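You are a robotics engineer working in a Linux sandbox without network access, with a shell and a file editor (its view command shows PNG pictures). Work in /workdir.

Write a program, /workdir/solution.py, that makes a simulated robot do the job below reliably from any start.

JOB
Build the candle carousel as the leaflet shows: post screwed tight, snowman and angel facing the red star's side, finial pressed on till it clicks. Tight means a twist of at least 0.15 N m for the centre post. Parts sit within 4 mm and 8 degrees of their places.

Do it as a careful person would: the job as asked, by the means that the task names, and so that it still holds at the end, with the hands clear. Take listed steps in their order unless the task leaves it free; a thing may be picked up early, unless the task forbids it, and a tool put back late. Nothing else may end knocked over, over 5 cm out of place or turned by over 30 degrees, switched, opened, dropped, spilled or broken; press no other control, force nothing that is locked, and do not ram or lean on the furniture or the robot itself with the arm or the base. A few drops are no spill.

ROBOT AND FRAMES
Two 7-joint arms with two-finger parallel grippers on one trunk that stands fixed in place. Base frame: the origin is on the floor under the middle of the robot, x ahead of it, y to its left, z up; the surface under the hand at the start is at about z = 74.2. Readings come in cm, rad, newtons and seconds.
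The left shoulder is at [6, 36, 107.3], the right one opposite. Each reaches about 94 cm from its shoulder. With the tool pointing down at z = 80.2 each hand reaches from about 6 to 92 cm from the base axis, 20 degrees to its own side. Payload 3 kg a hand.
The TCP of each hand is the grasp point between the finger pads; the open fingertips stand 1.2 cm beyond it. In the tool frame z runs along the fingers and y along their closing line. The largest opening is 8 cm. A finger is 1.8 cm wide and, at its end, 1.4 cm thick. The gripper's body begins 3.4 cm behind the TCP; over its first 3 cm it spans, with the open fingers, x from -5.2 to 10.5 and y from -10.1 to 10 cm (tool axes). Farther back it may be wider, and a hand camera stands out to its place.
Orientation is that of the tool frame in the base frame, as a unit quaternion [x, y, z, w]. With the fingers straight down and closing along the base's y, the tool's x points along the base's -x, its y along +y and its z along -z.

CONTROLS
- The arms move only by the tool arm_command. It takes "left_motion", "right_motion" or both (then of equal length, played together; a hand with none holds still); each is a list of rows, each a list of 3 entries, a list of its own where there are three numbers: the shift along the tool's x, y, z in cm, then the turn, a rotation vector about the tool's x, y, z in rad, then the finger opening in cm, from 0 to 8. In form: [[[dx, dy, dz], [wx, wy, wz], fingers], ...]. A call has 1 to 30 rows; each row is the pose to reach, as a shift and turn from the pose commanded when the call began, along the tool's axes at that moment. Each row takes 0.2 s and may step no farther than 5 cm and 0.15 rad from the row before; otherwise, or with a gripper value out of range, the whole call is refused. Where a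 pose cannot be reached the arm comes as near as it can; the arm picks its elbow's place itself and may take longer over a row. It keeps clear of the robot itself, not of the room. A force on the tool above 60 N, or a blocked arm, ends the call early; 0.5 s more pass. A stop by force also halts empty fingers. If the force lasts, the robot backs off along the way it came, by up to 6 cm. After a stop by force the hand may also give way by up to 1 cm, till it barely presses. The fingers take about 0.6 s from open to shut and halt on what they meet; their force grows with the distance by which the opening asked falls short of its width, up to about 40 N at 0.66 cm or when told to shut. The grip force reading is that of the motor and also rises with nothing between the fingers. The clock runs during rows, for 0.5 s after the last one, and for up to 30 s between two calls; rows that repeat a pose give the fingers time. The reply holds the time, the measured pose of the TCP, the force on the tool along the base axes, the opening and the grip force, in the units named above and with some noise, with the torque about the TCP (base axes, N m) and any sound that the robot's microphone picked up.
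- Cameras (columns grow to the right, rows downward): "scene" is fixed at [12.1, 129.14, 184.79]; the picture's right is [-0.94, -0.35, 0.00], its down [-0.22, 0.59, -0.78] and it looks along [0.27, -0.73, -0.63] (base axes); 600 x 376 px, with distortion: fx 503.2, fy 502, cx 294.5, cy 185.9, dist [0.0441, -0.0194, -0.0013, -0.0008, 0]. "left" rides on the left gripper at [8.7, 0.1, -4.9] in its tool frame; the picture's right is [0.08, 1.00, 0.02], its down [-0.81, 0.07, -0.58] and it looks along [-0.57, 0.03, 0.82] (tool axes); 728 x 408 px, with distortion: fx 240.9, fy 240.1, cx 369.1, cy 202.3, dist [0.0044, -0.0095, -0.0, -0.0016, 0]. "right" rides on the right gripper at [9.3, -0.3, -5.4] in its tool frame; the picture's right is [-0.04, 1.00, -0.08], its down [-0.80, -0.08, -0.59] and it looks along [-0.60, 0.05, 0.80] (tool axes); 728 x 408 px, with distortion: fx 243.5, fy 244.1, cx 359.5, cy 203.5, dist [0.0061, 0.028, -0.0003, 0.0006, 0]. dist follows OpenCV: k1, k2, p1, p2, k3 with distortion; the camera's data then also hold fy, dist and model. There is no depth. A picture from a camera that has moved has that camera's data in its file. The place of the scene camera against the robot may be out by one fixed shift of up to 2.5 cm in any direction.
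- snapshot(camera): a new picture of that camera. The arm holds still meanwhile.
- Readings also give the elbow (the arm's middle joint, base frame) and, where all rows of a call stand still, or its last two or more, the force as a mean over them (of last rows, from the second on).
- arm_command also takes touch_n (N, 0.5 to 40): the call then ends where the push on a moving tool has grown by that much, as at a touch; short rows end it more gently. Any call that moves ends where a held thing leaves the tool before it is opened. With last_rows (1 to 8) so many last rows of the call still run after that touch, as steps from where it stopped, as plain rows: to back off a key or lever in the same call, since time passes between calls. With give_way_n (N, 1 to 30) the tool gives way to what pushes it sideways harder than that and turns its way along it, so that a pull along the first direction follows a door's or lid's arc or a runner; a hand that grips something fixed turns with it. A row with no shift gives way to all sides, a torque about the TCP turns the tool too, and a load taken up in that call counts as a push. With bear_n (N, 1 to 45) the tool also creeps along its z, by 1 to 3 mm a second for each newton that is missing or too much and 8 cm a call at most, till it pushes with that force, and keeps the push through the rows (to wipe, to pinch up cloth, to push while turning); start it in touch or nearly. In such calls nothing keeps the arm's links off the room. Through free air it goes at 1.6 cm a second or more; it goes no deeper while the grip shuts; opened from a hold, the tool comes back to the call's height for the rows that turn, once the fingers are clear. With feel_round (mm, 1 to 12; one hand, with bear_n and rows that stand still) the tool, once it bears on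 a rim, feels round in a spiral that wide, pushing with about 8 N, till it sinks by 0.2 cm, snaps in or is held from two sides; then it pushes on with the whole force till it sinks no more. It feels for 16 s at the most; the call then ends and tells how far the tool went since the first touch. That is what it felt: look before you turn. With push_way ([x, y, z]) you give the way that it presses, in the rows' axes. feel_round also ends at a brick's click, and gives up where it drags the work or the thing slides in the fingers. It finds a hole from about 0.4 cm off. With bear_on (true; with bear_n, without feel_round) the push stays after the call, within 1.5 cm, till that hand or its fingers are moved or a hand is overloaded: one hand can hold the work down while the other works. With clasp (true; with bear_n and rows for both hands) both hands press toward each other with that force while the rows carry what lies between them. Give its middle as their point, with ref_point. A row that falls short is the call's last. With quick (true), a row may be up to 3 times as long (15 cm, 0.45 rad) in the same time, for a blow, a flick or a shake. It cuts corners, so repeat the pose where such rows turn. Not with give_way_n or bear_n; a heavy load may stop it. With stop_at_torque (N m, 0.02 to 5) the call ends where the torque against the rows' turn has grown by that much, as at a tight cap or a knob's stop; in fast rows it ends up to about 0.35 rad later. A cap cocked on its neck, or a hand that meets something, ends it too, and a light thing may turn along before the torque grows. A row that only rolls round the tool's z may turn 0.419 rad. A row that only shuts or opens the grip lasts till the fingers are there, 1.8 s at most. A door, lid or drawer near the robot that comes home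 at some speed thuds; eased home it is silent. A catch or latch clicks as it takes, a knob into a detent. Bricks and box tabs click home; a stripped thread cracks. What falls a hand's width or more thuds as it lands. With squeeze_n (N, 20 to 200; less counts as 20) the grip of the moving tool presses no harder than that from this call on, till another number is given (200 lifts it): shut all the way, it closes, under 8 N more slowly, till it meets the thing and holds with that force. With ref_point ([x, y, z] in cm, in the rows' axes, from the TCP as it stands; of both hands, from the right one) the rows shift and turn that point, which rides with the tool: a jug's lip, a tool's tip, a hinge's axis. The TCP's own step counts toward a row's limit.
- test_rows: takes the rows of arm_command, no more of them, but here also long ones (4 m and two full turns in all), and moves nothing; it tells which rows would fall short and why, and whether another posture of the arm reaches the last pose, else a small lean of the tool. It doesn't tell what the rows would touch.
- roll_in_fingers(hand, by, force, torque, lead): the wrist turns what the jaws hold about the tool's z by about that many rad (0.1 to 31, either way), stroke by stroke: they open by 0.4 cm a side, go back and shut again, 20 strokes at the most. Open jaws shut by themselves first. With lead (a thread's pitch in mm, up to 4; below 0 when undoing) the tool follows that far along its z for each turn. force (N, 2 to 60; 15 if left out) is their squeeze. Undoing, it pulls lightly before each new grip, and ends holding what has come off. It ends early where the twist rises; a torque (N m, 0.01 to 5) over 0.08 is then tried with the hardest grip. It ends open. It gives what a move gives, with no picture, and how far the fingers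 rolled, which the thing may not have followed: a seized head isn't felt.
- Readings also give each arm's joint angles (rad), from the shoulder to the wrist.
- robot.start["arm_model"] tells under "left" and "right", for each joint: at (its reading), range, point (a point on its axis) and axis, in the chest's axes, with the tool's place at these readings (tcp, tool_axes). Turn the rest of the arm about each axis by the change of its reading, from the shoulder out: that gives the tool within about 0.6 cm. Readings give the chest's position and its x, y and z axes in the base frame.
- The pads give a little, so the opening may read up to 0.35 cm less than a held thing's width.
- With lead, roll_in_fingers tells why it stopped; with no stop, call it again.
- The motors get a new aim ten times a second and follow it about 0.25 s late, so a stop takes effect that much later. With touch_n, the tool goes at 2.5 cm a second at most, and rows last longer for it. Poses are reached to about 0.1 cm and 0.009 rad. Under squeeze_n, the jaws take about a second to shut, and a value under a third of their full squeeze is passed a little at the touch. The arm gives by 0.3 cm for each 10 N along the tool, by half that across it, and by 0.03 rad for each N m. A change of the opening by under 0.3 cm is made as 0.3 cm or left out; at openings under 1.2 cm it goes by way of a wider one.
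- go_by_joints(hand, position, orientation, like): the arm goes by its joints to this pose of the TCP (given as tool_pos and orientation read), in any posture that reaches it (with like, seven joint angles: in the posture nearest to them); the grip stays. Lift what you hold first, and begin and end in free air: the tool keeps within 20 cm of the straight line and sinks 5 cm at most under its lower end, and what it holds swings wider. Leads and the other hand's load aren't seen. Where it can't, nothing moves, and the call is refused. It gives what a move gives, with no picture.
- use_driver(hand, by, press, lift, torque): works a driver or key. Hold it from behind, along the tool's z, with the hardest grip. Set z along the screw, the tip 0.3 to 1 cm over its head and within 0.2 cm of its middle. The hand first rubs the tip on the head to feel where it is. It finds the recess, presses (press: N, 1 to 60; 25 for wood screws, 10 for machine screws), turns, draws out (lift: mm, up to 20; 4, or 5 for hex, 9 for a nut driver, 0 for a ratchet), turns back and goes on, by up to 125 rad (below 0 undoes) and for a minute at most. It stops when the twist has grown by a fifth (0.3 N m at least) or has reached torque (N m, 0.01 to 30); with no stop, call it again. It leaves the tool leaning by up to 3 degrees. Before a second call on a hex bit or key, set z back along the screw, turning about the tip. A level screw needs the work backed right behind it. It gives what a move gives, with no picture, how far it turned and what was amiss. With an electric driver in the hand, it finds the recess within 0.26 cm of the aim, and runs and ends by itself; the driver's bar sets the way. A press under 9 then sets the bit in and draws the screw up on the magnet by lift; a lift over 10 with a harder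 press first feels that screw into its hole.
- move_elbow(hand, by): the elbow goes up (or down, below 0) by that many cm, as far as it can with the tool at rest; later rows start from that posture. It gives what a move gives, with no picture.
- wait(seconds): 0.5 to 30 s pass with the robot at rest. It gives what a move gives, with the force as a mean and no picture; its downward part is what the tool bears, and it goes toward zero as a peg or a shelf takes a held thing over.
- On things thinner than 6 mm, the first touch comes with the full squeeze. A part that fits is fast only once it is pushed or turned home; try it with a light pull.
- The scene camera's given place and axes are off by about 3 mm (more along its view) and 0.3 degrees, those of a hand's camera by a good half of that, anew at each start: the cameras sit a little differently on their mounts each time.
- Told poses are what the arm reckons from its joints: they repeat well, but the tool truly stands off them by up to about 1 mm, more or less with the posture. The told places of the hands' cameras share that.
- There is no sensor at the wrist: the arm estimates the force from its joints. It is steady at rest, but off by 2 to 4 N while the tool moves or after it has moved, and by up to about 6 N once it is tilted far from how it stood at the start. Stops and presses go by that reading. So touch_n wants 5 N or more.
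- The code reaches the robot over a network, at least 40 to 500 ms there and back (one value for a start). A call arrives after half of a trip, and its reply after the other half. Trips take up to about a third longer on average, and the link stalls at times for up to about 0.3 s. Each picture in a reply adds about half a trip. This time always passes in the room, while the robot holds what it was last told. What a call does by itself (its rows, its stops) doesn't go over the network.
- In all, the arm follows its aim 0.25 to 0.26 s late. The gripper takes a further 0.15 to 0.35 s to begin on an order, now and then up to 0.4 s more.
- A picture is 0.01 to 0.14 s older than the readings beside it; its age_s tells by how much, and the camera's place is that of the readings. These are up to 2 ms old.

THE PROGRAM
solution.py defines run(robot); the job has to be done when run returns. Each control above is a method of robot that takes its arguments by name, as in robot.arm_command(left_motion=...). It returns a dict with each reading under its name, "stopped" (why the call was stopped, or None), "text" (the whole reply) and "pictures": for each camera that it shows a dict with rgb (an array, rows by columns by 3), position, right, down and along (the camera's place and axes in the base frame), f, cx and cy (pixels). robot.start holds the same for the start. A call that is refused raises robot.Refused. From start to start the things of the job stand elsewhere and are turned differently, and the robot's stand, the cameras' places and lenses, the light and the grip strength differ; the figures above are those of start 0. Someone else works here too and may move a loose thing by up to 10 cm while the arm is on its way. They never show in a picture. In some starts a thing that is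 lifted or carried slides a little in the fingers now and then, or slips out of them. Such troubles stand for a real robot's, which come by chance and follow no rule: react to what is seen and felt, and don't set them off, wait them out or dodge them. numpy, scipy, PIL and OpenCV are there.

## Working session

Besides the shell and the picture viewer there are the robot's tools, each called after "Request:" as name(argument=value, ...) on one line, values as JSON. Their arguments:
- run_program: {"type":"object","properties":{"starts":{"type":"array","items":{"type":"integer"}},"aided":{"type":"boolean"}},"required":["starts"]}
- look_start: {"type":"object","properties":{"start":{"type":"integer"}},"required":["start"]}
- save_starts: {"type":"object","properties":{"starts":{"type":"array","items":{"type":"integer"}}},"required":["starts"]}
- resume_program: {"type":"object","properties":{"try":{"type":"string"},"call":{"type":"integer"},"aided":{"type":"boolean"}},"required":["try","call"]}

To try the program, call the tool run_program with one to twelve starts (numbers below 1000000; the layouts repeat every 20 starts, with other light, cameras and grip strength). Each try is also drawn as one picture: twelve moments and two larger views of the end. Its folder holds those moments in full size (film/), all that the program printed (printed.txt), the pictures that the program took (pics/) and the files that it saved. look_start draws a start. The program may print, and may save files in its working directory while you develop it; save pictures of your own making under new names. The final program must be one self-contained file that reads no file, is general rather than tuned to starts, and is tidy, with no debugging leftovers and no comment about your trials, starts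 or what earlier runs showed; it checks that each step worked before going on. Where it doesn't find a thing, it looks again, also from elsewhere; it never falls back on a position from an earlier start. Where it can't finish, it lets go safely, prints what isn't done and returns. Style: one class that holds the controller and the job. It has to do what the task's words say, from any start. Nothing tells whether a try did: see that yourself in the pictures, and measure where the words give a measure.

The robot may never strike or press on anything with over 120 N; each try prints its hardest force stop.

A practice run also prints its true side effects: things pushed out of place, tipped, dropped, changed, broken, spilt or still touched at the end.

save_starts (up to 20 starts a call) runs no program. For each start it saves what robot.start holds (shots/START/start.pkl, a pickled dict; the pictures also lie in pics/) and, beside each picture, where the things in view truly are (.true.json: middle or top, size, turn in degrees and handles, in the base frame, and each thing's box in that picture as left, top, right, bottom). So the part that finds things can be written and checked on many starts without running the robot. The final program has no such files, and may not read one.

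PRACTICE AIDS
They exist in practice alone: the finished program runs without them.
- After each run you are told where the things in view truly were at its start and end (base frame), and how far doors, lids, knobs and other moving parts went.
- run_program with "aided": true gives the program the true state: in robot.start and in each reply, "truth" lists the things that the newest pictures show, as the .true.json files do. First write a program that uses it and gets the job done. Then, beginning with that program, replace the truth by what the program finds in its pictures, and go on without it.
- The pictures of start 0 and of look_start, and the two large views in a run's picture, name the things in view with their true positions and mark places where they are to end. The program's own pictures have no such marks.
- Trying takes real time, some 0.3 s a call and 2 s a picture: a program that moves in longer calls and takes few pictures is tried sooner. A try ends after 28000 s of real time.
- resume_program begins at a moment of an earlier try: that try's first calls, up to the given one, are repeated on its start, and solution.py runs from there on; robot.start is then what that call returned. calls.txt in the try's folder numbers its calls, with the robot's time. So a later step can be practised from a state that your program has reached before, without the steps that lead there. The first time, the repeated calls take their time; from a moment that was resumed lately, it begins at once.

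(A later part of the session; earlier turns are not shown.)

```bash
cd /workdir && sed -n 420,830p src/30_builder.py
```

```text
        if (hand, thing.kind) not in self.holds:
            self.holds[hand, thing.kind] = holds_of(thing.kind, thing.scale, self.lens[hand])
        return self.holds[hand, thing.kind]

    def ratings(self, hand, thing, without, least=0.0):
        """How well each hold of a thing in this pose clears the room and suits the arm; minus infinity where it doesn't."""
        holds, arm, balls = self.holds_for(hand, thing), self.arms[hand], self.obstacles(hand, without)
        places, rots = holds.places @ thing.rot.T + thing.foot, thing.rot @ holds.rots
        room, clear = np.where(rots[..., 2, 2] < 0.05, 0.35, -1), np.full(rots.shape[:2], 0.5)
        for back, up in ((0, 0), (5.5, 0), (3, 12)):
            ok = room > 0.08
            if ok.any():
                angles, spare = postures(arm, places.mean(0)[ok] - back * rots[ok][:, :, 2] + up * UP, rots[ok])
                room[ok] = np.minimum(room[ok], spare)
                clear[ok] = np.minimum(clear[ok], 0.3 * (link_gaps(arm, angles, balls, self.ground) - 1))
        clear = np.where((room > 0.08) & (clear > 0) & np.isfinite(holds.merit), clear, -9)
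        rots = np.broadcast_to(rots, (*clear.shape, 3, 3))
        for back, up in ((0, 0), (2.5, 0), (5.5, 0), (0, 2.5), (0, 5.5), (5.5, 6), (0, 11), (5.5, 13)):
            for chunk in np.array_split(np.argwhere(clear > least), 8):
                k = tuple(chunk.T)
                if len(chunk):
                    fingers, body = hand_gaps(places[k] - back * rots[k][:, :, 2] + up * UP, rots[k], holds.opening[k],
                                              self.lens[hand], balls, self.ground)
                    clear[k] = np.minimum(clear[k], np.minimum(fingers - 0.05, 0.5 * (body - 0.3)))
        return np.where(clear > least, 3 * clear + 2 * room + holds.merit / 2, -np.inf)

    def plan(self, thing, hand, start, end):
        """The best hold that suits both ratings, or None; a round part may turn about its axis on the way."""
        turns = range(1 if thing.faced else len(SPINS))
        total = np.array([start + np.roll(end, -k, 2) for k in turns])
        if not np.isfinite(total.max()):
            return None
        k, *index = np.unravel_index(total.argmax(), total.shape)
        holds, index = self.holds_for(hand, thing), tuple(index)
        return SimpleNamespace(hand=hand, place=holds.places[index], rot=holds.rots[index[1:]], width=holds.width[index],
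                               opening=holds.opening[index], spin=SPINS[k], score=total.max(), index=index)

    def best_plan(self, thing, starts, ends):
        plans = [self.plan(thing, hand, starts[hand], ends[hand]) for hand in SIDE]
        return max(filter(None, plans), key=lambda plan: plan.score + 0.5 * (plan.hand == self.active), default=None)

    def both_ratings(self, thing, without, least=0.0):
        return {hand: self.ratings(hand, thing, without, least) for hand in SIDE}

    # Handling

    def grasp(self, thing, plan, squeeze=200):
        """Takes hold of a thing, after a last look that it is still there."""
        hand, place, rot = plan.hand, thing.rot @ plan.place + thing.foot, thing.rot @ plan.rot
        log(self, "grasp", thing.kind, hand, "way", plan.index[0], "lean", round(np.degrees(LEANS[plan.index[1]])), "score", round(plan.score, 2))  # DEV
        self.fingers(hand, plan.opening)
        self.travel(hand, place - 5.5 * rot[:, 2], rot)
        view, balls = self.look(hand), screens(self.things(thing))
        seen = fit(thing, [view], balls, np.eye(7)[:2] * 0.3)
        log_fit(self, f"pregrasp d{apart(seen, thing):.2f}e{edge_match(seen, [view], balls):.2f}", rated(seen, [view], balls), [view])  # DEV
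        gone = len(outline(thing, view, balls)[0]) > 30 and (edge_match(seen, [view], balls) < 0.35 or apart(seen, thing) > 0.45)
        if gone and not (self.doubted and apart(self.doubted, thing) < 0.3):
            self.doubted = moved(thing, 0, np.eye(3))
            raise RuntimeError(f"the {thing.kind} has moved")
        if self.glide(hand, place - 0.8 * rot[:, 2], rot, touch=7):
            self.glide(hand, place, rot, 0.25, 6)
        if np.linalg.norm(self.pose(hand)[0] - place) < 0.5:
            self.fingers(hand, 0, squeeze_n=squeeze)
        log(self, "width", self.opening(hand), round(plan.width, 2), "off", self.pose(hand)[0] - place)  # DEV
        if not max(0.2, plan.width - 0.6) < self.opening(hand) < plan.width + 0.4:
            self.fingers(hand, plan.opening)
            self.back_off(hand)
            for name in SIDE:
                self.holds_for(name, thing).merit[plan.index[:2]] -= 1.5
            raise RuntimeError(f"the fingers didn't get round the {thing.kind} as planned")
        place, rot = self.pose(hand)
        self.held = moved(thing, -place @ rot, rot.T)
        self.held = moved(self.held, 0, swing(self.held.rot[:, 2], self.held.rot[:, 2] * (1, 0, 1)))
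        self.held.foot[1] = 0
        self.forget(thing)

    def back_off(self, hand):
        place, rot = self.pose(hand)
        self.glide(hand, place - 5.5 * rot[:, 2], touch=15)

    def let_go(self, opening):
        thing, self.held = self.carried(), None
        self.release_to_room(thing)
        self.fingers(self.active, opening)
        self.back_off(self.active)
        return thing

    def check_hold(self):
        """Takes a picture of the held part, and follows it where it has slid; returns the picture."""
        view, (place, rot) = self.look(self.active), self.pose(self.active)
        log_fit(self, "believed", self.carried(), [view])  # DEV
        seen = slid(self.carried(), view, place, rot)
        log_fit(self, "inhand here m%.2f %s" % (DEBUG[0].match, "SLID" if seen is DEBUG[1] else ""), DEBUG[1], [view])  # DEV
        self.held = moved(seen, -place @ rot, rot.T)
        return view

    def lift(self, thing, plan):
        self.grasp(thing, plan)
        if thing.kind == "base":
            self.base = None
        if not self.glide(plan.hand, self.pose(plan.hand)[0] + (2 if thing.kind == "base" else 3.2) * UP, touch=20):
            raise RuntimeError(f"the {thing.kind} doesn't come free")

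    def tool_for(self, goal, height):
        """The tool's pose that holds the part this high above a goal."""
        rot = goal.rot @ self.held.rot.T
        return goal.foot + height * UP - rot @ self.held.foot, rot

    def lower(self, goal, rim=0.0):
        """Lowers the held part towards a goal till it touches; returns how far above the goal that is."""
        for height, step, touch in ((rim + 0.9, 0.4, 7), (rim + 0.45, 0.15, 6), (-0.8, 0.15, 5.5)):
            if not self.glide(self.active, *self.tool_for(goal, height), step, touch):
                break
        log(self, "lowered", self.carried().foot - goal.foot, self.state[self.active + "_contact_force"], bool(self.state["stopped"]))  # DEV
        log_fit(self, "touch", self.carried(), [])  # DEV
        return self.carried().foot[2] - goal.foot[2]

    def carry(self, thing, goal, plan):
        """Moves a thing to a pose on the bare table."""
        self.lift(thing, plan)
        goal = thing_at(goal.kind, goal.foot, goal.rot @ plan.spin, goal.scale)
        self.travel(plan.hand, *self.tool_for(goal, 2))
        self.lower(goal)
        self.let_go(plan.opening)

    def rests(self, part):
        """Poses in which a part can be let go on a free spot: standing, lying, or leaning so little that it rights itself."""
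        side = 1 if part.foot[1] > self.base.foot[1] else -1
        spot = self.free_spot((self.home[0] - 19, 26 * side), 9 if part.kind in ("post", "fan") else 4, part)
        yaws, roll = spun(np.radians(np.arange(0, 360, 45))), levelled(part).rot.T @ part.rot
        rots = list(yaws[::1 if part.faced else 8])
        for tilt in [] if stands(part) else LYING[part.kind][:1] + [0.33] * (part.kind in PEGS):
            rots += list(yaws @ turn([0, tilt, 0]) @ roll)
        return [resting(part.kind, spot, rot, part.scale, part.faced) for rot in rots]

    def put_aside(self, part, starts, ends=None):
        """Moves a part to a free spot, posed so that a hold rated in ends will do next; tells whether that can be done."""
        upright, options = None, []
        for rest in self.rests(part):
            there = self.both_ratings(rest, part)
            upright, first = upright or there, self.best_plan(part, starts, there)
            second, roundabout = self.best_plan(part, there, ends or there), self.best_plan(part, there, upright)
            if first and (second or roundabout):
                options.append((first.score + (second.score if second else roundabout.score - 9) + rest.rot[2, 2] ** 8, rest, first))
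        if options:
            self.carry(part, *max(options, key=lambda option: option[0])[1:])
        return bool(options)

    def make_room(self, thing, reach):
        """Moves the nearest loose part within reach of a thing out of the way; tells whether there was one to move."""
        bulk = bulk_of(thing)
        gaps = [((ball_gaps(bulk[:, :3], balls_of(other)) - bulk[:, 3]).min(), other) for other in self.loose if other is not thing]
        for gap, other in sorted(gaps, key=lambda pair: pair[0]):
            if gap < reach and self.inspect(other) and self.put_aside(other, self.both_ratings(other, other)):
                return True
        return False

    def recover(self):
        """After a mishap: sets down what is held, and frees the hand."""
        try:
            if self.held:
                part = self.carried()
                if part.kind != "base" and self.glide(self.active, self.pose(self.active)[0] + 5 * UP):
                    side = SIDE[self.active]
                    spot = self.free_spot((self.home[0] - 19, 24 * side), 9 if part.kind == "fan" else 4, None)
                    part = resting(part.kind, spot, part.rot, part.scale, part.faced)
                    self.travel(self.active, *self.tool_for(part, 3))
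        except RuntimeError as trouble:
            print(f"While setting a part down: {trouble}.")
        if self.held:
            self.glide(self.active, self.pose(self.active)[0] - 25 * UP, touch=6)
            self.let_go(self.opening(self.active) + 1.2)

    # The job

    def fetch_base(self):
        """Stands the base where both hands can reach round it, its star towards the robot."""
        for reach in (0.8, 6, 12):
            for _ in range(3):
                if not self.make_room(self.base, reach):
                    break
            self.inspect_base()
            goal = thing_at("base", self.free_spot((46, 0), 12 * self.base.scale, self.base), spun(-1.0), self.base.scale)
            starts, ends = (self.both_ratings(base, self.base) for base in (self.base, goal))
            plan = self.best_plan(self.base, starts, self.from_above(ends)) or self.best_plan(self.base, starts, ends)
            if plan:
                self.carry(self.base, goal, plan)
                return self.inspect_base()

    @staticmethod
    def from_above(ratings):
        """Only the holds straight along the part's axis."""
        straight = np.resize(PAD_SPOTS[:, 0] == 0, len(ratings["left"]))[:, None, None] & (LEANS == 0)[:, None]
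        return {hand: np.where(straight, table, -np.inf) for hand, table in ratings.items()}

    def plan_for(self, part, seat, choosy):
        """A hold that takes a part to its seat; or None, after moving it or a neighbour to make way for one."""
        starts, ends = self.both_ratings(part, part), self.both_ratings(seat, part)
        if part.kind == "post":
            ends = self.from_above(ends)
        plan = self.best_plan(part, starts, ends)
        cramped = not plan or choosy and plan.score < 2 and (self.room_round(part) < 8 or not stands(part))
        if cramped and self.put_aside(part, starts, ends):
            return None
        if plan or self.make_room(part, 6) or self.put_aside(part, self.both_ratings(part, part, -0.6), ends):
            return plan
        raise RuntimeError(f"there is no way to take the {part.kind}")

    def plan_in_place(self, part, seat):
        """A hold for a part that is on its seat already."""
        part.rot, part.faced = part.rot if part.faced else seat.rot, True
        starts, ends = self.both_ratings(part, part), self.both_ratings(seat, part)
        plan = self.best_plan(part, starts, self.from_above(ends) if part.kind in ON_POST else ends)
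        if not plan:
            raise RuntimeError(f"there is no way to get at the {part.kind}")
        return plan

    def mount(self, step):
        """Gets a step's part onto its seat and sees it there; the finial is felt and heard there instead."""
        kind, tight, felt = step[0], False, None
        for attempt in range(8):
            part = felt or self.locate(self.seat(step))
            seat = self.seat(step)
            off = part.foot - seat.foot
            askew = np.degrees(abs(wrapped(heading(part.rot[:, 0]) - heading(seat.rot[:, 0])))) * part.faced
            started = (np.linalg.norm(off[:2]) < 0.6 and -0.6 < off[2] < SINKS[kind] * part.scale - 0.25
                       and part.rot[2, 2] > 0.99 and askew < 17)
            log(self, "mount", kind, off, started, round(askew, 1))  # DEV
            home = {"post": tight, "finial": self.clicked}.get(kind, off[2] < 0.2 + 0.02 * attempt)
            if started and home and askew < 2.5 + 0.5 * attempt:
                self.forget(part)
                self.done.append(step)
                return
            plan = self.plan_in_place(part, seat) if started else self.plan_for(part, seat, attempt == 0)
            if started and kind in PUSH_FITS:
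                self.push_home(part, plan)
            elif started:
                self.grasp(part, plan)
                self.sink(thing_at(kind, (*self.carried().foot[:2], seat.foot[2]), seat.rot, seat.scale), -0.6)
            elif plan:
                self.lift(part, plan)
                self.insert(step, plan)
            placed = bool(self.held)
            if placed and kind == "post":
                self.screw_down(step, plan)
                tight = self.tighten(step)
            elif placed:
                part = self.let_go(plan.opening)
            felt = part if kind == "finial" and (placed or started and self.clicked) else None
        raise RuntimeError(f"the {kind} doesn't sit right")

    def insert(self, step, plan):
        """Brings the held part over its seat, checks both in a picture, and sets it in."""
        for _ in range(3):
            goal, rim = self.seat(step), SINKS[step[0]] * self.base.scale
            goal.rot = goal.rot @ plan.spin
            self.travel(plan.hand, *self.tool_for(goal, rim + 2.2))
            if self.track_base([self.check_hold()], screens(self.things() + [self.carried()])):
                goal.foot, goal.rot = self.seat(step).foot, self.base.rot @ plan.spin if goal.faced else goal.rot
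                self.clicked = False
                return self.find_thread(goal, rim) if step[0] == "post" else self.sink(goal, rim)
        raise RuntimeError("the base is not where it was")

    def sink(self, goal, rim):
        """Lowers the held part into its seat and presses it down, feeling round where it stays on the rim."""
        height = self.lower(goal, rim)
        for options in ({}, {"feel_round": 4}, {"feel_round": 7}):
            if height > 0.6:
                self.press(self.active, 10, **options)
                height = self.carried().foot[2] - goal.foot[2]
                log(self, "felt", options, self.carried().foot - goal.foot, self.state["stopped"])  # DEV
                log_fit(self, "felt", self.carried(), [])  # DEV
            if height > 0.6 and options:
                height = self.lower(goal, height)
        if abs(height) > 0.6:
            raise RuntimeError(f"the {goal.kind} doesn't go into its seat")
        if goal.kind not in ON_POST:
            self.press(self.active, 17 if goal.kind in PUSH_FITS else 9)
            log(self, "pressed", self.carried().foot - goal.foot, self.state[self.active + "_contact_force"])  # DEV

    def push_home(self, part, plan):
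        """Presses on a part's tip with nearly shut fingers; on the finial ever harder, till it clicks."""
        hand, rot, self.clicked = plan.hand, part.rot @ plan.rot, False
        place = on(part, MODELS[part.kind].height * UP) - 1.2 * rot[:, 2]
        self.fingers(hand, 0.6)
        self.travel(hand, place + 3 * UP, rot)
        if self.glide(hand, place + 0.4 * UP, rot, 0.4, 7) and self.glide(hand, place - 1.4 * UP, rot, 0.15, 6):
            self.back_off(hand)
            raise RuntimeError(f"the fingers missed the tip of the {part.kind}")
        for force in (16, 24, 32, 40, 45, 45) if part.kind == "finial" else (16, 30):
            if not self.clicked:
                self.press(hand, force)
                log(self, "pushed", force, self.pose(hand)[0] - place, self.state[hand + "_contact_force"], self.opening(hand))  # DEV
        self.glide(hand, place + 4 * UP, rot, touch=None)

    def find_thread(self, goal, rim):
        """Taps the post on the stud, first beside the thread and then round it, till it drops in."""
        def tap(offset):
            return self.lower(moved(goal, offset, np.eye(3)), rim)

        top = max(tap(offset) for offset in 0.45 * rays(2))
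        for offset in np.r_[[(0, 0, 0)], 0.15 * rays(6), 0.28 * rays(12), 0.42 * rays(16)]:
            if top - 0.8 < tap(offset) < top - 0.22:
                return
        raise RuntimeError("the post doesn't find its thread")

    def screw_down(self, step, plan):
        """Rolls the held post down its thread and lets go."""
        post, self.held = self.carried(), None
        self.release_to_room(post)
        for _ in range(2):
            self.command("roll_in_fingers", hand=plan.hand, by=14.5, force=20, lead=1.2)
        self.fingers(plan.hand, plan.opening)
        self.back_off(plan.hand)
        post.foot[2] = self.seat(step).foot[2]

    def twist_on(self, hand):
        """The torque on the wrist about the vertical, as a mean of several readings."""
        readings = []
        for _ in range(4):
            self.command("wait", seconds=0.5)
            readings.append(self.state[hand + "_wrist_torque"][2])
        log(self, "torques", readings, self.state[hand + "_contact_force"], yaws(self))  # DEV
        return np.mean(readings)

    def tighten(self, step):
        """Turns the post by its bulb, pressing the base to the table; tells whether the wrist has felt enough twist."""
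        for push, squeeze, enough in ((0.45, 32, 0.3), (0.55, 200, 0.23), (0.8, 200, 0.2), (0.3, 200, 0.2)):
            post = self.locate(self.seat(step))
            if apart(post, self.seat(step)) > 0.6:
                break
            tables = self.both_ratings(post, post)
            for table in tables.values():
                table[:] = np.min([np.roll(table, k, 2) for k in range(3)], 0)
                table[np.arange(len(table)) != len(PAD_SPOTS)] = -np.inf
            plan = self.best_plan(post, tables, tables)
            if not plan:
                break
            self.grasp(post, plan, squeeze)
            hand, (place, rot) = plan.hand, self.pose(plan.hand)
            self.glide(hand, place - push * UP, rot, 0.2, None)
            for _ in range(3):
                place, rot = self.pose(hand)
                self.glide(hand, place, spun(-0.16) @ rot, 0.2, None)
            twist = self.twist_on(hand)
            self.release_to_room(self.carried())
            self.held = None
            self.fingers(hand, plan.opening)
            twist -= self.twist_on(hand)
            log(self, "twist", round(twist, 2))  # DEV
            self.back_off(hand)
            if twist >= enough:
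                self.rise += post.foot[2] - self.seat(step).foot[2]
                return True
        return False

    def review(self):
        """Looks the carousel over; a part that has left its seat is to be mounted again."""
        views = next(itertools.islice(self.close_views(self.base), 2, None))
        if not self.track_base(views, screens(self.things())):
            raise RuntimeError("the base is not where it was")
        for step in list(self.done):
            self.done.remove(step)
            part, balls = self.seat(step), screens(self.things())
            seen = rated(fit(part, views, balls, freedom_of(part, 0.3, 0.001)), views, balls)
            log_fit(self, "review", seen, views)  # DEV
            if step[0] in ON_POST or seen.match >= LEAST_MATCH and apart(seen, part) < 0.45:
                self.done.append(step)
            else:
                self.loose.append(part)

    def persist(self, action, *arguments):
        """Does something, recovering from mishaps and trying again a few times."""
        for attempt in range(6):
            try:
                if attempt:
                    self.recover()
                    self.inspect_base()
                return action(*arguments)
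            except RuntimeError as trouble:
                print(f"Trouble: {trouble}.")
                log(self, "TROUBLE", trouble)  # DEV
        raise RuntimeError("it failed too often")

    def build(self):
        try:
            self.survey()
            self.persist(self.fetch_base)
            for step in STEPS:
                log_stage(self)  # DEV
                if step[0] == "fan":
                    self.persist(self.review)
                for due in STEPS[:STEPS.index(step) + 1]:
                    if due not in self.done:
                        self.persist(self.mount, due)
        except RuntimeError as trouble:
            print(f"Giving up: {trouble}.")
        for tidy in (self.recover, lambda: self.active and self.park(self.active)):
            try:
                tidy()
            except RuntimeError as trouble:
                print(f"While clearing the hands: {trouble}.")
        left = [step[0] for step in STEPS if step not in self.done]
        print("Not done: " + ", ".join(left) + "." if left else "The carousel is built.")


def run(robot):
    return dev_run(robot)  # DEV
    CarouselBuilder(robot).build()
```

```bash
cd /workdir && cat src/15_arm.py; cat dev/t.py dev/hooks.py dev/build.py dev/ed.py dev/sum.py dev/lg.sh
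```

```text
def hand_boxes(opening, lens):
    """The hand as boxes in the tool frame (low corner, high corner); the first six are the fingers."""
    w, (x, y, z) = opening / 2, lens
    finger = [((-0.9, w, -0.6), (0.9, w + 1.45, 1.2)), ((-1.0, w + 0.25, -1.8), (1.0, w + 2.1, -0.6)),
              ((-1.05, w + 0.6, -3.4), (1.05, w + 2.7, -1.8))]
    mirrored = [((a[0], -b[1], a[2]), (b[0], -a[1], b[2])) for a, b in finger]
    body = [((-2.3, -10.3, -7), (2.3, 10.3, -3.4)), ((-3.2, -10.3, -11), (3.2, 10.3, -7)),
            ((-5.3, -1.9, -8.3), (0, 1.9, -4.2)), ((x - 1.7, y - 1.9, z - 3.3), (x + 2.5, y + 1.9, z + 0.8)),
            ((2, -1.3, -10.4), (x, 1.3, -6)), ((-4.6, -9.6, -16), (4.6, 9.6, -10.7))]
    return np.array(finger + mirrored + body)


def box_points(boxes, counts=(2, 2, 2)):
    shares = np.array(list(itertools.product(*(np.linspace(0, 1, count) for count in counts))))
    return boxes[:, :1] + (boxes[:, 1:] - boxes[:, :1]) * shares


def box_gaps(points, boxes):
    """The distance from each point to the nearest box, below zero inside."""
    best = np.full(points.shape[:-1], np.inf, np.float32)
    xyz = np.ascontiguousarray(np.moveaxis(points, -1, 0), np.float32)
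    for low, high in boxes.astype(np.float32):
        x, y, z = (np.abs(xyz[k] - (low[k] + high[k]) / 2) - (high[k] - low[k]) / 2 for k in range(3))
        outside = np.sqrt(np.maximum(x, 0) ** 2 + np.maximum(y, 0) ** 2 + np.maximum(z, 0) ** 2)
        best = np.minimum(best, outside + np.minimum(np.maximum(np.maximum(x, y), z), 0))
    return best


def new_arm(start, hand):
    model, chest, origin = start["arm_model"][hand], np.array(start["chest axes"]), np.array(start["chest position"])
    return SimpleNamespace(side=SIDE[hand], at=np.array(model["at"]), limits=np.array(model["range"]).T,
                           points=model["point"] @ chest + origin, axes=unit(model["axis"] @ chest),
                           tcp=model["tcp"] @ chest + origin, rot=(model["tool_axes"] @ chest).T)


def forward(arm, angles):
    """For rows of joint angles: the tool's places and rotations, and the joints' places and axes."""
    rot, shift = np.tile(np.eye(3), (len(angles), 1, 1)), np.zeros((len(angles), 3))
    points, axes = [], []
    for point, axis, change in zip(arm.points, arm.axes, (angles - arm.at).T):
        points.append(rot @ point + shift)
        axes.append(rot @ axis)
        rot = rot @ turn(np.outer(change, axis))
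        shift = points[-1] - rot @ point
    return rot @ arm.tcp + shift, rot @ arm.rot, np.stack(points, 1), np.stack(axes, 1)


def postures(arm, places, rots, near=None):
    """Elbow-up joint angles for these tool poses, and their room to the joint limits (below zero: out of reach)."""
    azimuth = heading(places - 20.7 * rots[:, :, 2] - arm.points[0])
    twist = np.arctan2(-rots[:, 1, 0] - rots[:, 0, 1], rots[:, 1, 1] - rots[:, 0, 0])
    angles = np.tile([0, 0.2, 0, 2.0, 0, 0.9, 0], (len(places), 1))
    angles[:, 0] = -arm.side * azimuth
    angles[:, 6] = wrapped(arm.side * (twist - azimuth) + np.pi / 4) - np.pi / 4
    angles, (low, high) = angles if near is None else near, arm.limits
    for remaining in range(40, 0, -1):
        place, rot, points, axes = forward(arm, angles)
        slope = np.concatenate([np.cross(axes, place[:, None] - points) / 30, axes], 2)
        error = np.c_[(places - place) / 30, Rotation.from_matrix(rots @ rot.transpose(0, 2, 1)).as_rotvec()]
        wish = 0.8 * ((low + 0.5 - angles).clip(0) - (angles - high + 0.5).clip(0)) - angles * [0, 0, 0.25, 0, 0.03, 0, 0]
        wish *= remaining > 6
        rest = error - np.einsum("nj,njk->nk", wish, slope)
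        step = wish + (slope @ np.linalg.solve(slope.transpose(0, 2, 1) @ slope + 1e-3 * np.eye(6), rest[..., None]))[..., 0]
        angles = angles + step / np.maximum(1, np.abs(step).max(1, keepdims=True) / 0.3)
        angles[:, 3] = angles[:, 3].clip(0.6)
    room = np.minimum(np.minimum(angles - low, high - angles).min(1), (angles[:, 3] - 0.58) / 2)
    return angles, np.where(np.linalg.norm(error, axis=1) < 0.003, room, -1)


def link_balls(arm, angles):
    """Balls (x, y, z, radius) round the wrist, forearm and elbow, for rows of joint angles."""
    place, rot, points, axes = forward(arm, angles)
    wrist, elbow, back = points[:, 5], points[:, 3], -rot[:, :, 2]
    forearm, sideways = axes[:, 4] * arm.side, axes[:, 5]
    balls = [(place + 19 * back, 5.2), (place + 24 * back, 5.2), ((wrist + points[:, 6]) / 2, 6), (wrist, 6.3)]
    balls += [(wrist + along * forearm + aside * sideways, 6) for along in (0, 7, 14) for aside in (-6, 6)]
    balls += [(wrist + 21 * forearm, 7.5), (wrist + 29 * forearm, 7.5), (elbow, 11)]
    return np.stack([np.c_[centre, np.full(len(angles), radius)] for centre, radius in balls], 1)


def hand_gaps(places, rots, openings, lens, balls, ground):
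    """For rows of tool poses: how far the fingers, and the rest of the hand, keep from the balls and the ground."""
    boxes, half = hand_boxes(0, lens), np.broadcast_to(openings, len(places))[:, None] / 2
    near = (balls[:, :3] > places.min(0) - 24).all(1) & (balls[:, :3] < places.max(0) + 24).all(1)
    local, radii = (balls[near, :3] - places[:, None]) @ rots, balls[near, 3]
    body = (box_gaps(local, boxes[6:]) - radii).min(1, initial=9)
    local[..., 1] = np.abs(local[..., 1]) - half
    fingers = (box_gaps(local, boxes[:3]) - radii).min(1, initial=9)

    def height(points):
        points = points @ rots.transpose(0, 2, 1) + places[:, None]
        return (points[..., 2] - ground(points)).min(1)

    tips = box_points(boxes[:6], (3, 3, 2)).reshape(-1, 3)
    tips = tips + half[..., None] * np.sign(tips[:, 1:2] + np.repeat([1e-6, -1e-6], len(tips) // 2)[:, None]) * (0, 1, 0)
    return np.minimum(fingers, height(tips)), np.minimum(body, height(box_points(boxes[6:], (2, 6, 2)).reshape(-1, 3)))


def link_gaps(arm, angles, balls, ground):
    """For rows of joint angles: how far the arm keeps from the balls and the ground."""
    gaps = [np.minimum(ball_gaps(link[:, :3], balls), link[:, 2] - ground(link[:, :3])) - link[:, 3]
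            for link in link_balls(arm, angles).transpose(1, 0, 2)]
    return np.min(gaps, 0)


# Where a part can be held, as (height, radius); the best place first.
GRIPS = {"base": [(3.6, 0.38)], "post": [(17.0, 0.25), (11.5, 1.3), (7.5, 0.9)], "tree": [(3.9, 1.27), (1.75, 1.6)],
         "angel": [(2.1, 1.28), (1.3, 1.3), (5.3, 0.9)], "snowman": [(2.25, 1.55), (4.7, 1.09), (6.3, 0.73)],
         "candle": [(4.2, 0.7), (5.4, 0.7), (2.8, 0.7)], "fan": [(2.3, 1.05)], "finial": [(1.75, 1.03)]}
# Where on the pads that place may lie, in the tool frame.
PAD_SPOTS = np.array([(0, 0, 0), (0, 0, 0.65), (0.45, 0, 0.5), (-0.45, 0, 0.5), (0.5, 0, 0.8), (-0.5, 0, 0.8)])
LEANS = np.radians([0] + [sign * lean for lean in (15, 25, 35, 42, 50, 60, 70, 80, 90, 105, 125) for sign in (1, -1)])
SPINS = spun(np.radians(np.arange(0, 360, 15)))


def holds_of(kind, scale, lens):
    """All ways to hold a part, as tool poses in its frame, by place, by lean from its axis and by spin about it."""
    model, part = MODELS[kind], thing_at(kind, (0, 0, 0), np.eye(3), scale, True)
    points = np.r_[model.skin[::3], model.edges, model.marks, model.lines][:, :3] * scale
    if kind == "fan":
        points = np.r_[points, [ball[:3] + ball[3] * UP for ball in balls_of(part) if ball[:2].any()]]
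    rots = SPINS @ turn(np.outer(LEANS, (0, -1, 0)))[:, None] @ DOWN
    ways = list(itertools.product(enumerate(GRIPS[kind]), PAD_SPOTS))
    shape, spins = (len(ways), *rots.shape[:2]), slice(None if kind in ("angel", "snowman") else 1)
    holds = SimpleNamespace(rots=rots, places=np.zeros((*shape, 3)), width=np.zeros(shape), opening=np.zeros(shape),
                            merit=np.zeros(shape))
    for k, ((rank, (height, radius)), spot) in enumerate(ways):
        holds.places[k], holds.width[k] = height * scale * UP - rots @ spot, 2 * radius * scale
        local = (points - holds.places[k, :, spins, None]) @ rots[:, spins]
        boxes = hand_boxes(2 * radius * scale, lens)
        between = (np.abs(local[..., 0]) < 1.25) & (local[..., 2] < 1.3)
        holds.opening[k] = 2 * (np.abs(local[..., 1]) * between).max(-1).clip(radius * scale) + 1.2
        fits = box_gaps(local, boxes[:6] + [(-0.18, 0, 0), (0.18, 0, 0.22)]).min(-1) > -0.06
        fits &= box_gaps(local, boxes[6:]).min(-1) > 0.3
        merit = -0.3 * rank - 0.4 * np.linalg.norm(spot) ** 2 - (0.3 * np.abs(LEANS) + 3 * (-0.6 - LEANS).clip(0))[:, None]
        holds.merit[k] = np.where(fits, merit, -np.inf)
    return holds
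import sys,pickle,glob,time
sys.path.insert(0,'/workdir/dev')
for f in sorted(glob.glob('/workdir/src/*.py')): exec(compile(open(f).read(),f,'exec'))
from cam import hcat,vcat,save
np.set_printoptions(precision=3, suppress=True, linewidth=200)
NOB=np.zeros((0,4))
def overlay(view,th,size=300,balls=NOB,pad=1.25):
    pts,ac,_=outline(th,view,balls)
    if len(pts)<3: return np.zeros((size,size,3),np.uint8)
    uv=project(view,pts); c=(uv.min(0)+uv.max(0))/2; w=max((uv.max(0)-uv.min(0)).max()*pad,10); k=size/w
    M=np.array([[-k,0,size/2+k*c[0]],[0,-k,size/2+k*c[1]]])
    im=cv2.warpAffine((255*(view.rgb/255.)**.7).astype(np.uint8),M,(size,size),flags=cv2.INTER_CUBIC)
    for q in uv@M[:,:2].T+M[:,2]: cv2.circle(im,(int(round(q[0])),int(round(q[1]))),1,(0,255,255),-1)
    return im
def grid(ims,n): return vcat([hcat(ims[i:i+n]) for i in range(0,len(ims),n)])
def survey(run,talk=True):
    S=pickle.load(open(f'/workdir/runs/{run}/shots.pkl','rb')); V=[]; T={}
    for s in S:
        h,p=list(s['pictures'].items())[0]; st=s['state']
        V.append(new_view(p,h,np.array(st[h+'_tool_pos']),Rotation.from_quat(st[h+'_orientation']).as_matrix(),st[h+'_gripper_width']))
        for t in s['truth']:
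            k=t['name'].split()[-1].replace('wheel','fan'); k=t['name'] if k=='board' else k
            T[(k,tuple(np.round(t['centre'][:2])) if k=='candle' else 0)]=t
    t=T['base',0]
    th=thing_at('base',[*t['centre'][:2],t['foot_top_z'][0]],spun(np.radians(t['yaw'])),t['size'][0]/20.1)
    tp=lattice(np.arange(38,80,3),np.arange(-45,56,3),[th.foot[2]]).reshape(-1,3)
    for v in V: classify(v,PALETTE,tp)
    th=fit(th,V,[],np.diag([1,1,1,0,0,.1,.05]))
    for h in SIDE:
        pal=learnt_palette([v for v in V if v.hand==h],th)
        for v in V:
            if v.hand==h: classify(v,pal,tp)
    th,E=calibrate(th,V)
    for v in V: remount(v,E[v.hand])
    if talk: print(run,th.foot-[*t['centre'][:2],t['foot_top_z'][0]],round(th.scale*20/t['size'][0],3),*[e*[1,1,1,57,57,57] for e in E.values()])
    return V,th,T
SHOW=np.array([(255,0,0),(0,200,0),(0,80,255),(255,255,255),(0,0,0),(255,230,0),(170,110,50),(90,110,120)])
def classes(v): return ((v.shares/255.@(SHOW-60)+60).clip(0,255)*(0.4+.6*v.open[...,None])).astype(np.uint8)[::-1,::-1]
exec(open('/workdir/dev/hooks.py').read())
from PIL import Image
def log(bot,*w): print(*w)
def records(run):
    d=sorted(glob.glob(f'/workdir/runs/{run}*'))[0]; R=[]
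    with open(d+'/views.pkl','rb') as f:
        try:
            while 1: R.append(pickle.load(f))
        except EOFError: pass
    P=sorted((p for p in glob.glob(d+'/pics/*.png') if '/000_' not in p),key=lambda p:int(p.split('/')[-1].split('_')[0]))
    for r,p in zip(R,P[len(P)-len(R):] if len(P)>len(R) else P): r['file']=p
    return {r['n']:r for r in R}
def bot_of(r):
    b=CarouselBuilder.__new__(CarouselBuilder); vars(b).update(pickle.loads(pickle.dumps(r['world']))); b.bare=np.ones(CELLS.shape[:2],bool); b.holds={}; b.lost=[]
    b.relief=np.full(CELLS.shape[:2],b.table)
    st=sorted(glob.glob(r['file'].split('/pics')[0]+'/stage_*.pkl'))
    if len(b.palettes['left'])>3: b.palettes={h:p[[7,6,8]]*[1,1.04,1.05] for h,p in b.palettes.items()}
    if st:
        s=pickle.load(open(st[0],'rb')); b.bare,b.relief,b.arms=s['bare'],s['relief'],s['arms']
    return b
def view_of(r,b=None):
    b=b or bot_of(r)
    v=new_view(dict(r['picture'],rgb=np.array(Image.open(r['file']).convert('RGB'))),r['hand'],*r['pose'],r['opening'])
    remount(v,b.mounting[r['hand']]); b.colour(v); v.n=r['n']; return v


import pickle, time, traceback
np.set_printoptions(precision=2, suppress=True, linewidth=220)
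DEV = SimpleNamespace(file=None, n=0, truth=[], calls=0, t0=time.time())


def log(bot, *words):
    if DEV.file is None:
        DEV.file = open("log.txt", "w")
    print("%4d %5.0f" % (DEV.calls, bot.state["t"]), *words, file=DEV.file, flush=True)


def log_call(bot, control, arguments):
    DEV.calls += 1
    DEV.truth = bot.state.get("truth", [])
    s = bot.state
    extra = [l[:150] for l in s["text"].split("\n") if not l.startswith(("left_", "right_", "chest", "t:", "left j", "right j", "stops so far")) and "as much as was asked" not in l]
    if extra:
        log(bot, "   .", control, *extra)


def true_of(kind, near):
    ts = [t for t in DEV.truth if t["name"].split()[-1].replace("wheel", "fan") == kind]
    return min(ts, key=lambda t: np.linalg.norm(t["centre"] - near), default=None)


def yaws(bot):
    return [t["yaw"] for t in (true_of("post", np.zeros(3)), true_of("base", np.zeros(3))) if t]


def slim(bot):
    return {k: v for k, v in bot.state.items() if k.startswith(("left_", "right_")) or k == "t"}


def world(bot):
    return {k: v for k, v in vars(bot).items() if k not in ("robot", "state", "holds", "relief", "bare", "arms")} | {"state": slim(bot)}


def log_view(bot, view, reply):
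    DEV.calls += 1
    DEV.truth = reply.get("truth", [])
    view.n = DEV.calls
    p = dict(reply["pictures"][view.hand]); p.pop("rgb")
    with open("views.pkl", "ab") as f:
        pickle.dump(dict(n=view.n, hand=view.hand, picture=p, pose=bot.pose(view.hand), opening=bot.opening(view.hand), truth=DEV.truth, world=world(bot)), f)


def log_fit(bot, tag, thing, views):
    if thing is None:
        return log(bot, tag, "None")
    t = true_of(thing.kind, middle_of(thing))
    tilt = np.degrees(np.arccos(thing.rot[2, 2].clip(-1, 1)))
    yaw = np.degrees(heading(thing.rot[:, 0]))
    text = "%s %s %s t%.0f" % (tag, thing.kind, middle_of(thing), tilt) + (" y%.1f" % yaw if thing.faced else "")
    text += "".join(" %s%.2f" % (k[0], getattr(thing, k)) for k in ("match", "paint", "certainty") if hasattr(thing, k))
    if t:
        text += " | err %s t%d" % (middle_of(thing) - t["centre"], t["tilt"])
        if thing.faced and t["tilt"] < 20:
            text += " dy%.1f" % np.degrees(wrapped(np.radians(yaw - t["yaw"])))
    log(bot, "  ", text)


def log_stage(bot):
    with open("stage_%d.pkl" % DEV.calls, "wb") as f:
        pickle.dump({k: v for k, v in vars(bot).items() if k not in ("robot", "state", "holds")} | {"state": slim(bot)}, f)
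    log(bot, "STAGE", len(bot.done), "real %.0f cpu %.0f" % (time.time() - DEV.t0, time.process_time()))


def dev_run(robot):
    DEV.file, DEV.calls, DEV.t0 = None, 0, time.time()
    bot = CarouselBuilder(robot)
    try:
        bot.build()
    except Exception:
        print(traceback.format_exc()[-900:])
    log_stage(bot)
import sys,glob
text=''.join(open(f).read() for f in sorted(glob.glob('/workdir/src/*.py')))
if 'final' in sys.argv:
    text=''.join(l for l in text.splitlines(True) if not l.rstrip().endswith('# DEV'))
    while '\n\n\n\n' in text: text=text.replace('\n\n\n\n','\n\n\n')
else:
    text+=open('/workdir/dev/hooks.py').read()
    for a in sys.argv[1:]: text+=open(a).read()
open('/workdir/solution.py','w').write(text)
compile(text,'solution.py','exec'); print(len(text.splitlines()),'lines')
import glob
FILES=sorted(glob.glob('/workdir/src/*.py'))
def sub(a,b):
    hits=[(f,open(f).read()) for f in FILES if a in open(f).read()]
    if sum(t.count(a) for f,t in hits)!=1: return print('FAILED',sum(t.count(a) for f,t in hits),repr(a[:70]))
    f,t=hits[0]; open(f,'w').write(t.replace(a,b))
def between(a,z,b):
    hits=[(f,open(f).read()) for f in FILES if a in open(f).read()]
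    if len(hits)!=1 or z not in hits[0][1][hits[0][1].index(a):]: return print('FAILED',repr(a[:70]))
    f,t=hits[0]; i=t.index(a); open(f,'w').write(t[:i]+b+t[t.index(z,i):])
import sys,glob,re,pickle,numpy as np
from types import SimpleNamespace
np.set_printoptions(precision=2,suppress=True)
for d in sorted(glob.glob(f'/workdir/runs/{sys.argv[1]}_*')):
    L=open(d+'/log.txt').read().split('\n')
    print('==',d.split('_')[-1],' '.join(l.split()[0] for l in L if 'STAGE' in l),'|',open(d+'/printed.txt').read().strip().split('\n')[-1][:100])
    for l in L:
        if re.search('TROUBLE|SLID|DETOUR|limit|thud|crack|twist [-0-9]',l): print('  ',re.sub(' +',' ',l)[:130])
#!/bin/bash
# lg.sh RUN FROM TO
awk -v a=${2:-0} -v b=${3:-9999} '$1>=a && $1<=b' /workdir/runs/$1/log.txt | grep -v -E "believed|inspect2|  touch |stock" | sed -E 's/ +/ /g; s/\[ /[/g; s/ \]/]/g' | cut -c1-${4:-150}
```

```bash
cd /workdir && dev/lg.sh 021_start49 440 560 170; echo; head -40 runs/021_start51/log.txt | cut -c1-200; cat runs/021_start51/printed.txt | head -20
```

```text
 443 1141 inspect3 candle [83.34 -10.51 78.68] t0 m0.65 p0.79 | err [0.04 0.09 -0.02] t0
 443 1141 mount candle [43.72 -3.99 -1.67] False 0.0
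 443 1141 grasp candle right way 0 lean 25 score 4.27
 448 1151 pregrasp d0.12e0.71 candle [83.44 -10.44 78.68] t0 m0.71 p0.91 | err [0.14 0.16 -0.02] t0
 451 1157 width 1.5 1.5 off [0.01 0.03 0.08]
 457 1170 inhand here m0.29 candle [39.64 -6.54 84.23] t0 m0.30 p0.86 | err [0.04 0.06 0.03] t0
 457 1170 track base [44.32 0.79 76.17] t0 y-78.7 m0.52 p0.76 | err [-0.18 -0.01 0.07] t0 dy0.3
 460 1176 lowered [0.08 -0.03 0.88] [1.3, 0.8, -2.1] True
 461 1179 felt {} [0.1 -0.01 -0.05] None
 461 1179 felt candle [39.51 -6.53 80.3] t0 | err [0.01 0.07 -0.1] t1
 462 1181 pressed [0.11 -0.02 -0.08] [-0.3, -0.7, 18.8]
 474 1215 track base [44.36 0.76 76.17] t0 y-78.7 m0.39 p0.47 | err [1.46 -2.04 0.07] t0 dy-1.7
 479 1256 track base [44.35 0.76 76.17] t0 y-78.7 m0.29 p0.34 | err [1.45 -2.04 0.07] t0 dy-1.7
 479 1256 inspect3 candle [59.55 3.19 77.47] t90 m0.43 p0.51 | err [9.15 5.09 -2.83] t0
 481 1260 inspect4 candle [50.52 -1.95 80.29] t0 m0.65 p0.73 | err [0.12 -0.05 -0.01] t0
 485 1277 track base [42.92 2.7 76.17] t0 y-76.7 m0.34 p0.46 | err [0.02 -0.1 0.07] t0 dy0.3
 485 1277 inspect5 candle [45.31 10.81 79.02] t90 m0.50 p0.87 | err [-2.29 0.51 -1.28] t0
 489 1294 track base [42.96 2.72 76.17] t0 y-76.7 m0.46 p0.50 | err [0.06 -0.08 0.07] t0 dy0.3
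 489 1294 inspect6 candle [46.96 10.91 80.68] t0 m0.49 p0.54 | err [-0.64 0.61 0.38] t0
 489 1294 mount candle [8.63 15.67 0.33] False 0.0
 489 1294 grasp candle right way 8 lean -25 score 3.79
 494 1312 pregrasp d0.20e0.16 candle [47.16 10.87 80.68] t0 m0.09 p0.24 | err [-0.44 0.57 0.38] t0
 497 1318 width 1.2 1.5 off [0.08 0.04 0.03]
 503 1342 inhand here m0.11 candle [38.2 -4.67 82.24] t0 m0.18 p0.59 | err [-0.1 0.23 1.84] t3
 503 1342 track base [42.95 2.83 76.17] t0 y-76.6 m0.58 p0.61 | err [0.05 0.03 0.07] t0 dy0.4
 505 1346 lowered [0.02 -0.04 2.38] [1.4, 0.4, 1.1] True
 506 1348 felt {} [0.1 -0.01 2.34] None
 506 1348 felt candle [38.41 -4.66 82.69] t0 | err [0.21 -1.06 0.29] t4
 507 1365 . arm_command the right tool went since the first touch: [0.12, -0.03, -0.02]
 507 1365 felt {'feel_round': 4} [0.23 -0.03 2.31] None
 507 1365 felt candle [38.55 -4.68 82.66] t0 | err [0.35 -1.28 0.26] t8
 510 1369 lowered [0.09 -0.01 2.39] [0.1, -0.2, 1.1] True
 511 1386 . arm_command the right tool went since the first touch: [0.12, 0.53, -0.02]
 511 1386 felt {'feel_round': 7} [0.19 0.56 2.34] None
 511 1386 felt candle [38.54 -4.11 82.69] t0 | err [0.34 -1.31 0.19] t8
 514 1391 lowered [0.05 0.05 2.38] [0.6, 1.0, 1.0] True
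 514 1391 TROUBLE the candle doesn't go into its seat
 516 1395 . go_by_joints stopped (right hand): the held thing left the tool; the commanded pose is now the measured one
 516 1395 DETOUR the candle slipped out of the fingers
 525 1422 track base [42.91 2.8 76.17] t0 y-76.7 m0.49 p0.46 | err [0.01 -0. 0.07] t0 dy0.3
 533 1449 track base [42.81 2.71 76.17] t0 y-76.6 m0.49 p0.43 | err [-0.09 -0.09 0.07] t0 dy0.4
 537 1457 track base [42.82 2.8 76.17] t0 y-76.4 m0.53 p0.47 | err [-0.08 -0. 0.07] t0 dy0.6
 537 1457 inspect3 candle [38.32 -4.86 80.24] t0 m0.49 p0.69 | err [0.02 -0.06 -0.16] t2
 537 1457 mount candle [0.1 -0.15 -0.11] True 0.0
 537 1457 STAGE 8 real 1497 cpu 118
 552 1493 track base [42.9 2.74 76.17] t0 y-76.9 m0.51 p0.54 | err [-0. -0.06 0.07] t0 dy0.1
 552 1493 review post [42.92 2.65 87.87] t0 m0.49 p0.51 | err [0.02 -0.15 0.57] t0
 552 1493 review tree [48.37 3.92 80.36] t0 m0.47 p0.51 | err [-0.03 -0.08 0.06] t0
 552 1493 review angel [42.93 -2.54 79.85] t0 y-76.9 m0.52 p0.60 | err [0.03 -0.04 -0.05] t0 dy-2.9
 552 1493 review snowman [40.44 7.35 80.06] t0 y-76.9 m0.56 p0.30 | err [0.04 -0.15 -0.04] t0 dy-4.9
 552 1493 review candle [50.5 -1.88 80.32] t0 m0.49 p0.69 | err [0.1 0.02 0.02] t0
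 552 1493 review candle [47.48 9.95 79.92] t0 m0.01 p0.01 | err [7.28 8.75 2.62] t90
 552 1493 review candle [35.34 7.35 80.33] t0 m0.54 p0.65 | err [-0.06 -0.05 0.03] t0
 552 1493 review candle [38.68 -4.89 80.18] t0 m0.37 p0.40 | err [0.38 -0.09 -0.22] t2
 558 1511 track base [42.96 2.7 76.17] t0 y-76.3 m0.53 p0.54 | err [0.06 -0.1 0.07] t0 dy0.7

  38    67    track base [ 67.76 -16.8   78.19] t0 y69.7 m0.12 p0.39 | err [ -3.64 -18.3    2.49] t0 dy64.7
  69   122    track base [ 67.92 -17.02  78.19] t0 y67.4 m0.12 p0.45 | err [ -3.48 -18.52   2.49] t0 dy62.4
 100   177    track base [ 67.82 -16.9   78.19] t0 y69.1 m0.12 p0.41 | err [ -3.58 -18.4    2.49] t0 dy64.1
 100   177    survey base [ 67.9  -17.02  78.06] t0 y69.9 m0.13 p0.53 | err [ -3.5  -18.52   2.36] t0 dy64.9
 100   177    stock post [57.19 19.91 83.74] t0 m0.63 p0.78 | err [-0.11  0.21 -0.06] t0
 100   177    stock tree [ 63.73 -15.14  78.16] t0 m0.39 p0.69 | err [-0.07 -0.14  0.06] t0
 100   177    stock candle [ 63.97 -26.2   78.31] t0 m0.62 p0.76 | err [ 0.17 -0.1   0.21] t0
 100   177    stock candle [ 79.49 -19.18  78.74] t0 m0.57 p0.74 | err [-0.21 -0.38  0.64] t0
 100   177    stock candle [ 74.71 -19.92  78.18] t0 m0.56 p0.74 | err [ 0.21 -0.02  0.08] t0
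 100   177    stock candle [ 69.84 -20.75  78.1 ] t0 m0.56 p0.72 | err [ 0.14 -0.15 -0.  ] t0
 100   177    stock fan [71.17 23.39 76.94] t0 m0.35 p0.84 | err [0.17 0.29 0.84] t0
 100   177    stock finial [77.83 -4.04 76.62] t138 m0.47 p0.40 | err [ 15.23 -42.54   1.72] t85
 123   242    stock snowman [ 79.24 -13.5   78.27] t0 m0.38 p0.26 | err [-0.56 -0.3   0.37] t0
 158   311    track base [ 68.11 -16.96  78.06] t0 y71.4 m0.12 p0.36 | err [ -3.29 -18.46   2.36] t0 dy66.4
 158   311    inspect2 tree [ 63.72 -15.02  78.34] t0 m0.67 p0.79 | err [-0.08 -0.02  0.24] t0
 162   323    track base [ 68.21 -17.11  78.06] t0 y69.7 m0.12 p0.44 | err [ -3.19 -18.61   2.36] t0 dy64.7
 162   323    inspect3 tree [ 63.77 -15.02  78.35] t0 m0.64 p0.73 | err [-0.03 -0.02  0.25] t0
 162   323    neighbour candle [ 63.84 -25.75  79.99] t0 m0.58 p0.70 | err [0.04 0.35 1.89] t0
 162   323    neighbour candle [ 69.48 -20.47  78.37] t0 m0.74 p0.83 | err [-0.22  0.13  0.27] t0
 162   323    stock angel [ 73.23 -15.87  77.96] t0 m0.58 p0.32 | err [-0.37  0.03  0.26] t0
 166   335    track base [ 68.24 -17.05  78.06] t0 y68.5 m0.08 p0.46 | err [ -3.16 -18.55   2.36] t0 dy63.5
 166   335    inspect2 candle [ 74.55 -19.82  78.77] t0 m0.63 p0.70 | err [0.05 0.08 0.67] t0
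 170   342    track base [ 68.12 -16.97  78.06] t0 y69.0 m0.10 p0.44 | err [ -3.28 -18.47   2.36] t0 dy64.0
 170   342    inspect3 candle [ 74.51 -19.89  78.28] t0 m0.72 p0.76 | err [0.01 0.01 0.18] t0
 170   342    neighbour candle [ 79.48 -18.83  78.82] t0 m0.67 p0.73 | err [-0.22 -0.03  0.72] t0
 170   342    neighbour candle [ 64.03 -25.94  77.55] t104 m0.62 p0.88 | err [ 0.23  0.16 -0.55] t0
 170   342 grasp candle right way 7 lean 0 score 3.93
 173   356    pregrasp d0.20e0.60 candle [ 74.55 -19.7   78.28] t0 m0.60 p0.79 | err [0.05 0.2  0.18] t0
 176   362 width 1.22 1.3 off [0.   0.02 0.01]
 184   380 lowered [ 0.07  0.05 -0.83] [0.2, -0.1, 1.6] False
 184   380    touch candle [ 48.57 -25.96  78.67] t0 | err [-0.03 -0.06  0.17] t0
 192   394    track base [ 68.1  -17.08  78.06] t0 y68.1 m0.13 p0.46 | err [ -3.3  -18.58   2.36] t0 dy63.1
 192   394    inspect2 tree [ 63.7  -15.02  78.36] t0 m0.62 p0.75 | err [-0.1  -0.02  0.26] t0
 196   405    track base [ 68.1  -17.18  78.06] t0 y67.3 m0.12 p0.46 | err [ -3.3  -18.68   2.36] t0 dy62.3
 196   405    inspect3 tree [ 63.75 -15.02  78.36] t0 m0.60 p0.72 | err [-0.05 -0.02  0.26] t0
 200   416    track base [ 68.27 -17.06  78.06] t0 y70.0 m0.06 p0.19 | err [ -3.13 -18.56   2.36] t0 dy65.0
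 200   416    inspect2 angel [ 73.52 -15.79  77.87] t0 y127.3 m0.65 p0.58 c0.91 | err [-0.08  0.11  0.17] t0 dy0.3
 203   421    track base [ 68.04 -16.96  78.06] t0 y65.5 m0.07 p0.19 | err [ -3.36 -18.46   2.36] t0 dy60.5
 203   421    inspect3 angel [ 73.53 -15.8   77.87] t0 y127.1 m0.66 p0.56 c1.43 | err [-0.07  0.1   0.17] t0 dy0.1
 203   421    neighbour finial [77.12 -4.18 77.04] t84 m0.44 p0.61 | err [ 14.52 -42.68   2.14] t85
Trouble: the base has moved.
Trouble: the fingers didn't get round the base as planned.
Trouble: the base has moved.
Trouble: the fingers didn't get round the base as planned.
Trouble: the fingers didn't get round the finial as planned.
Trouble: the fingers didn't get round the base as planned.
Giving up: it failed too often.
Not done: post, tree, angel, snowman, candle, candle, candle, candle, fan, finial.
```

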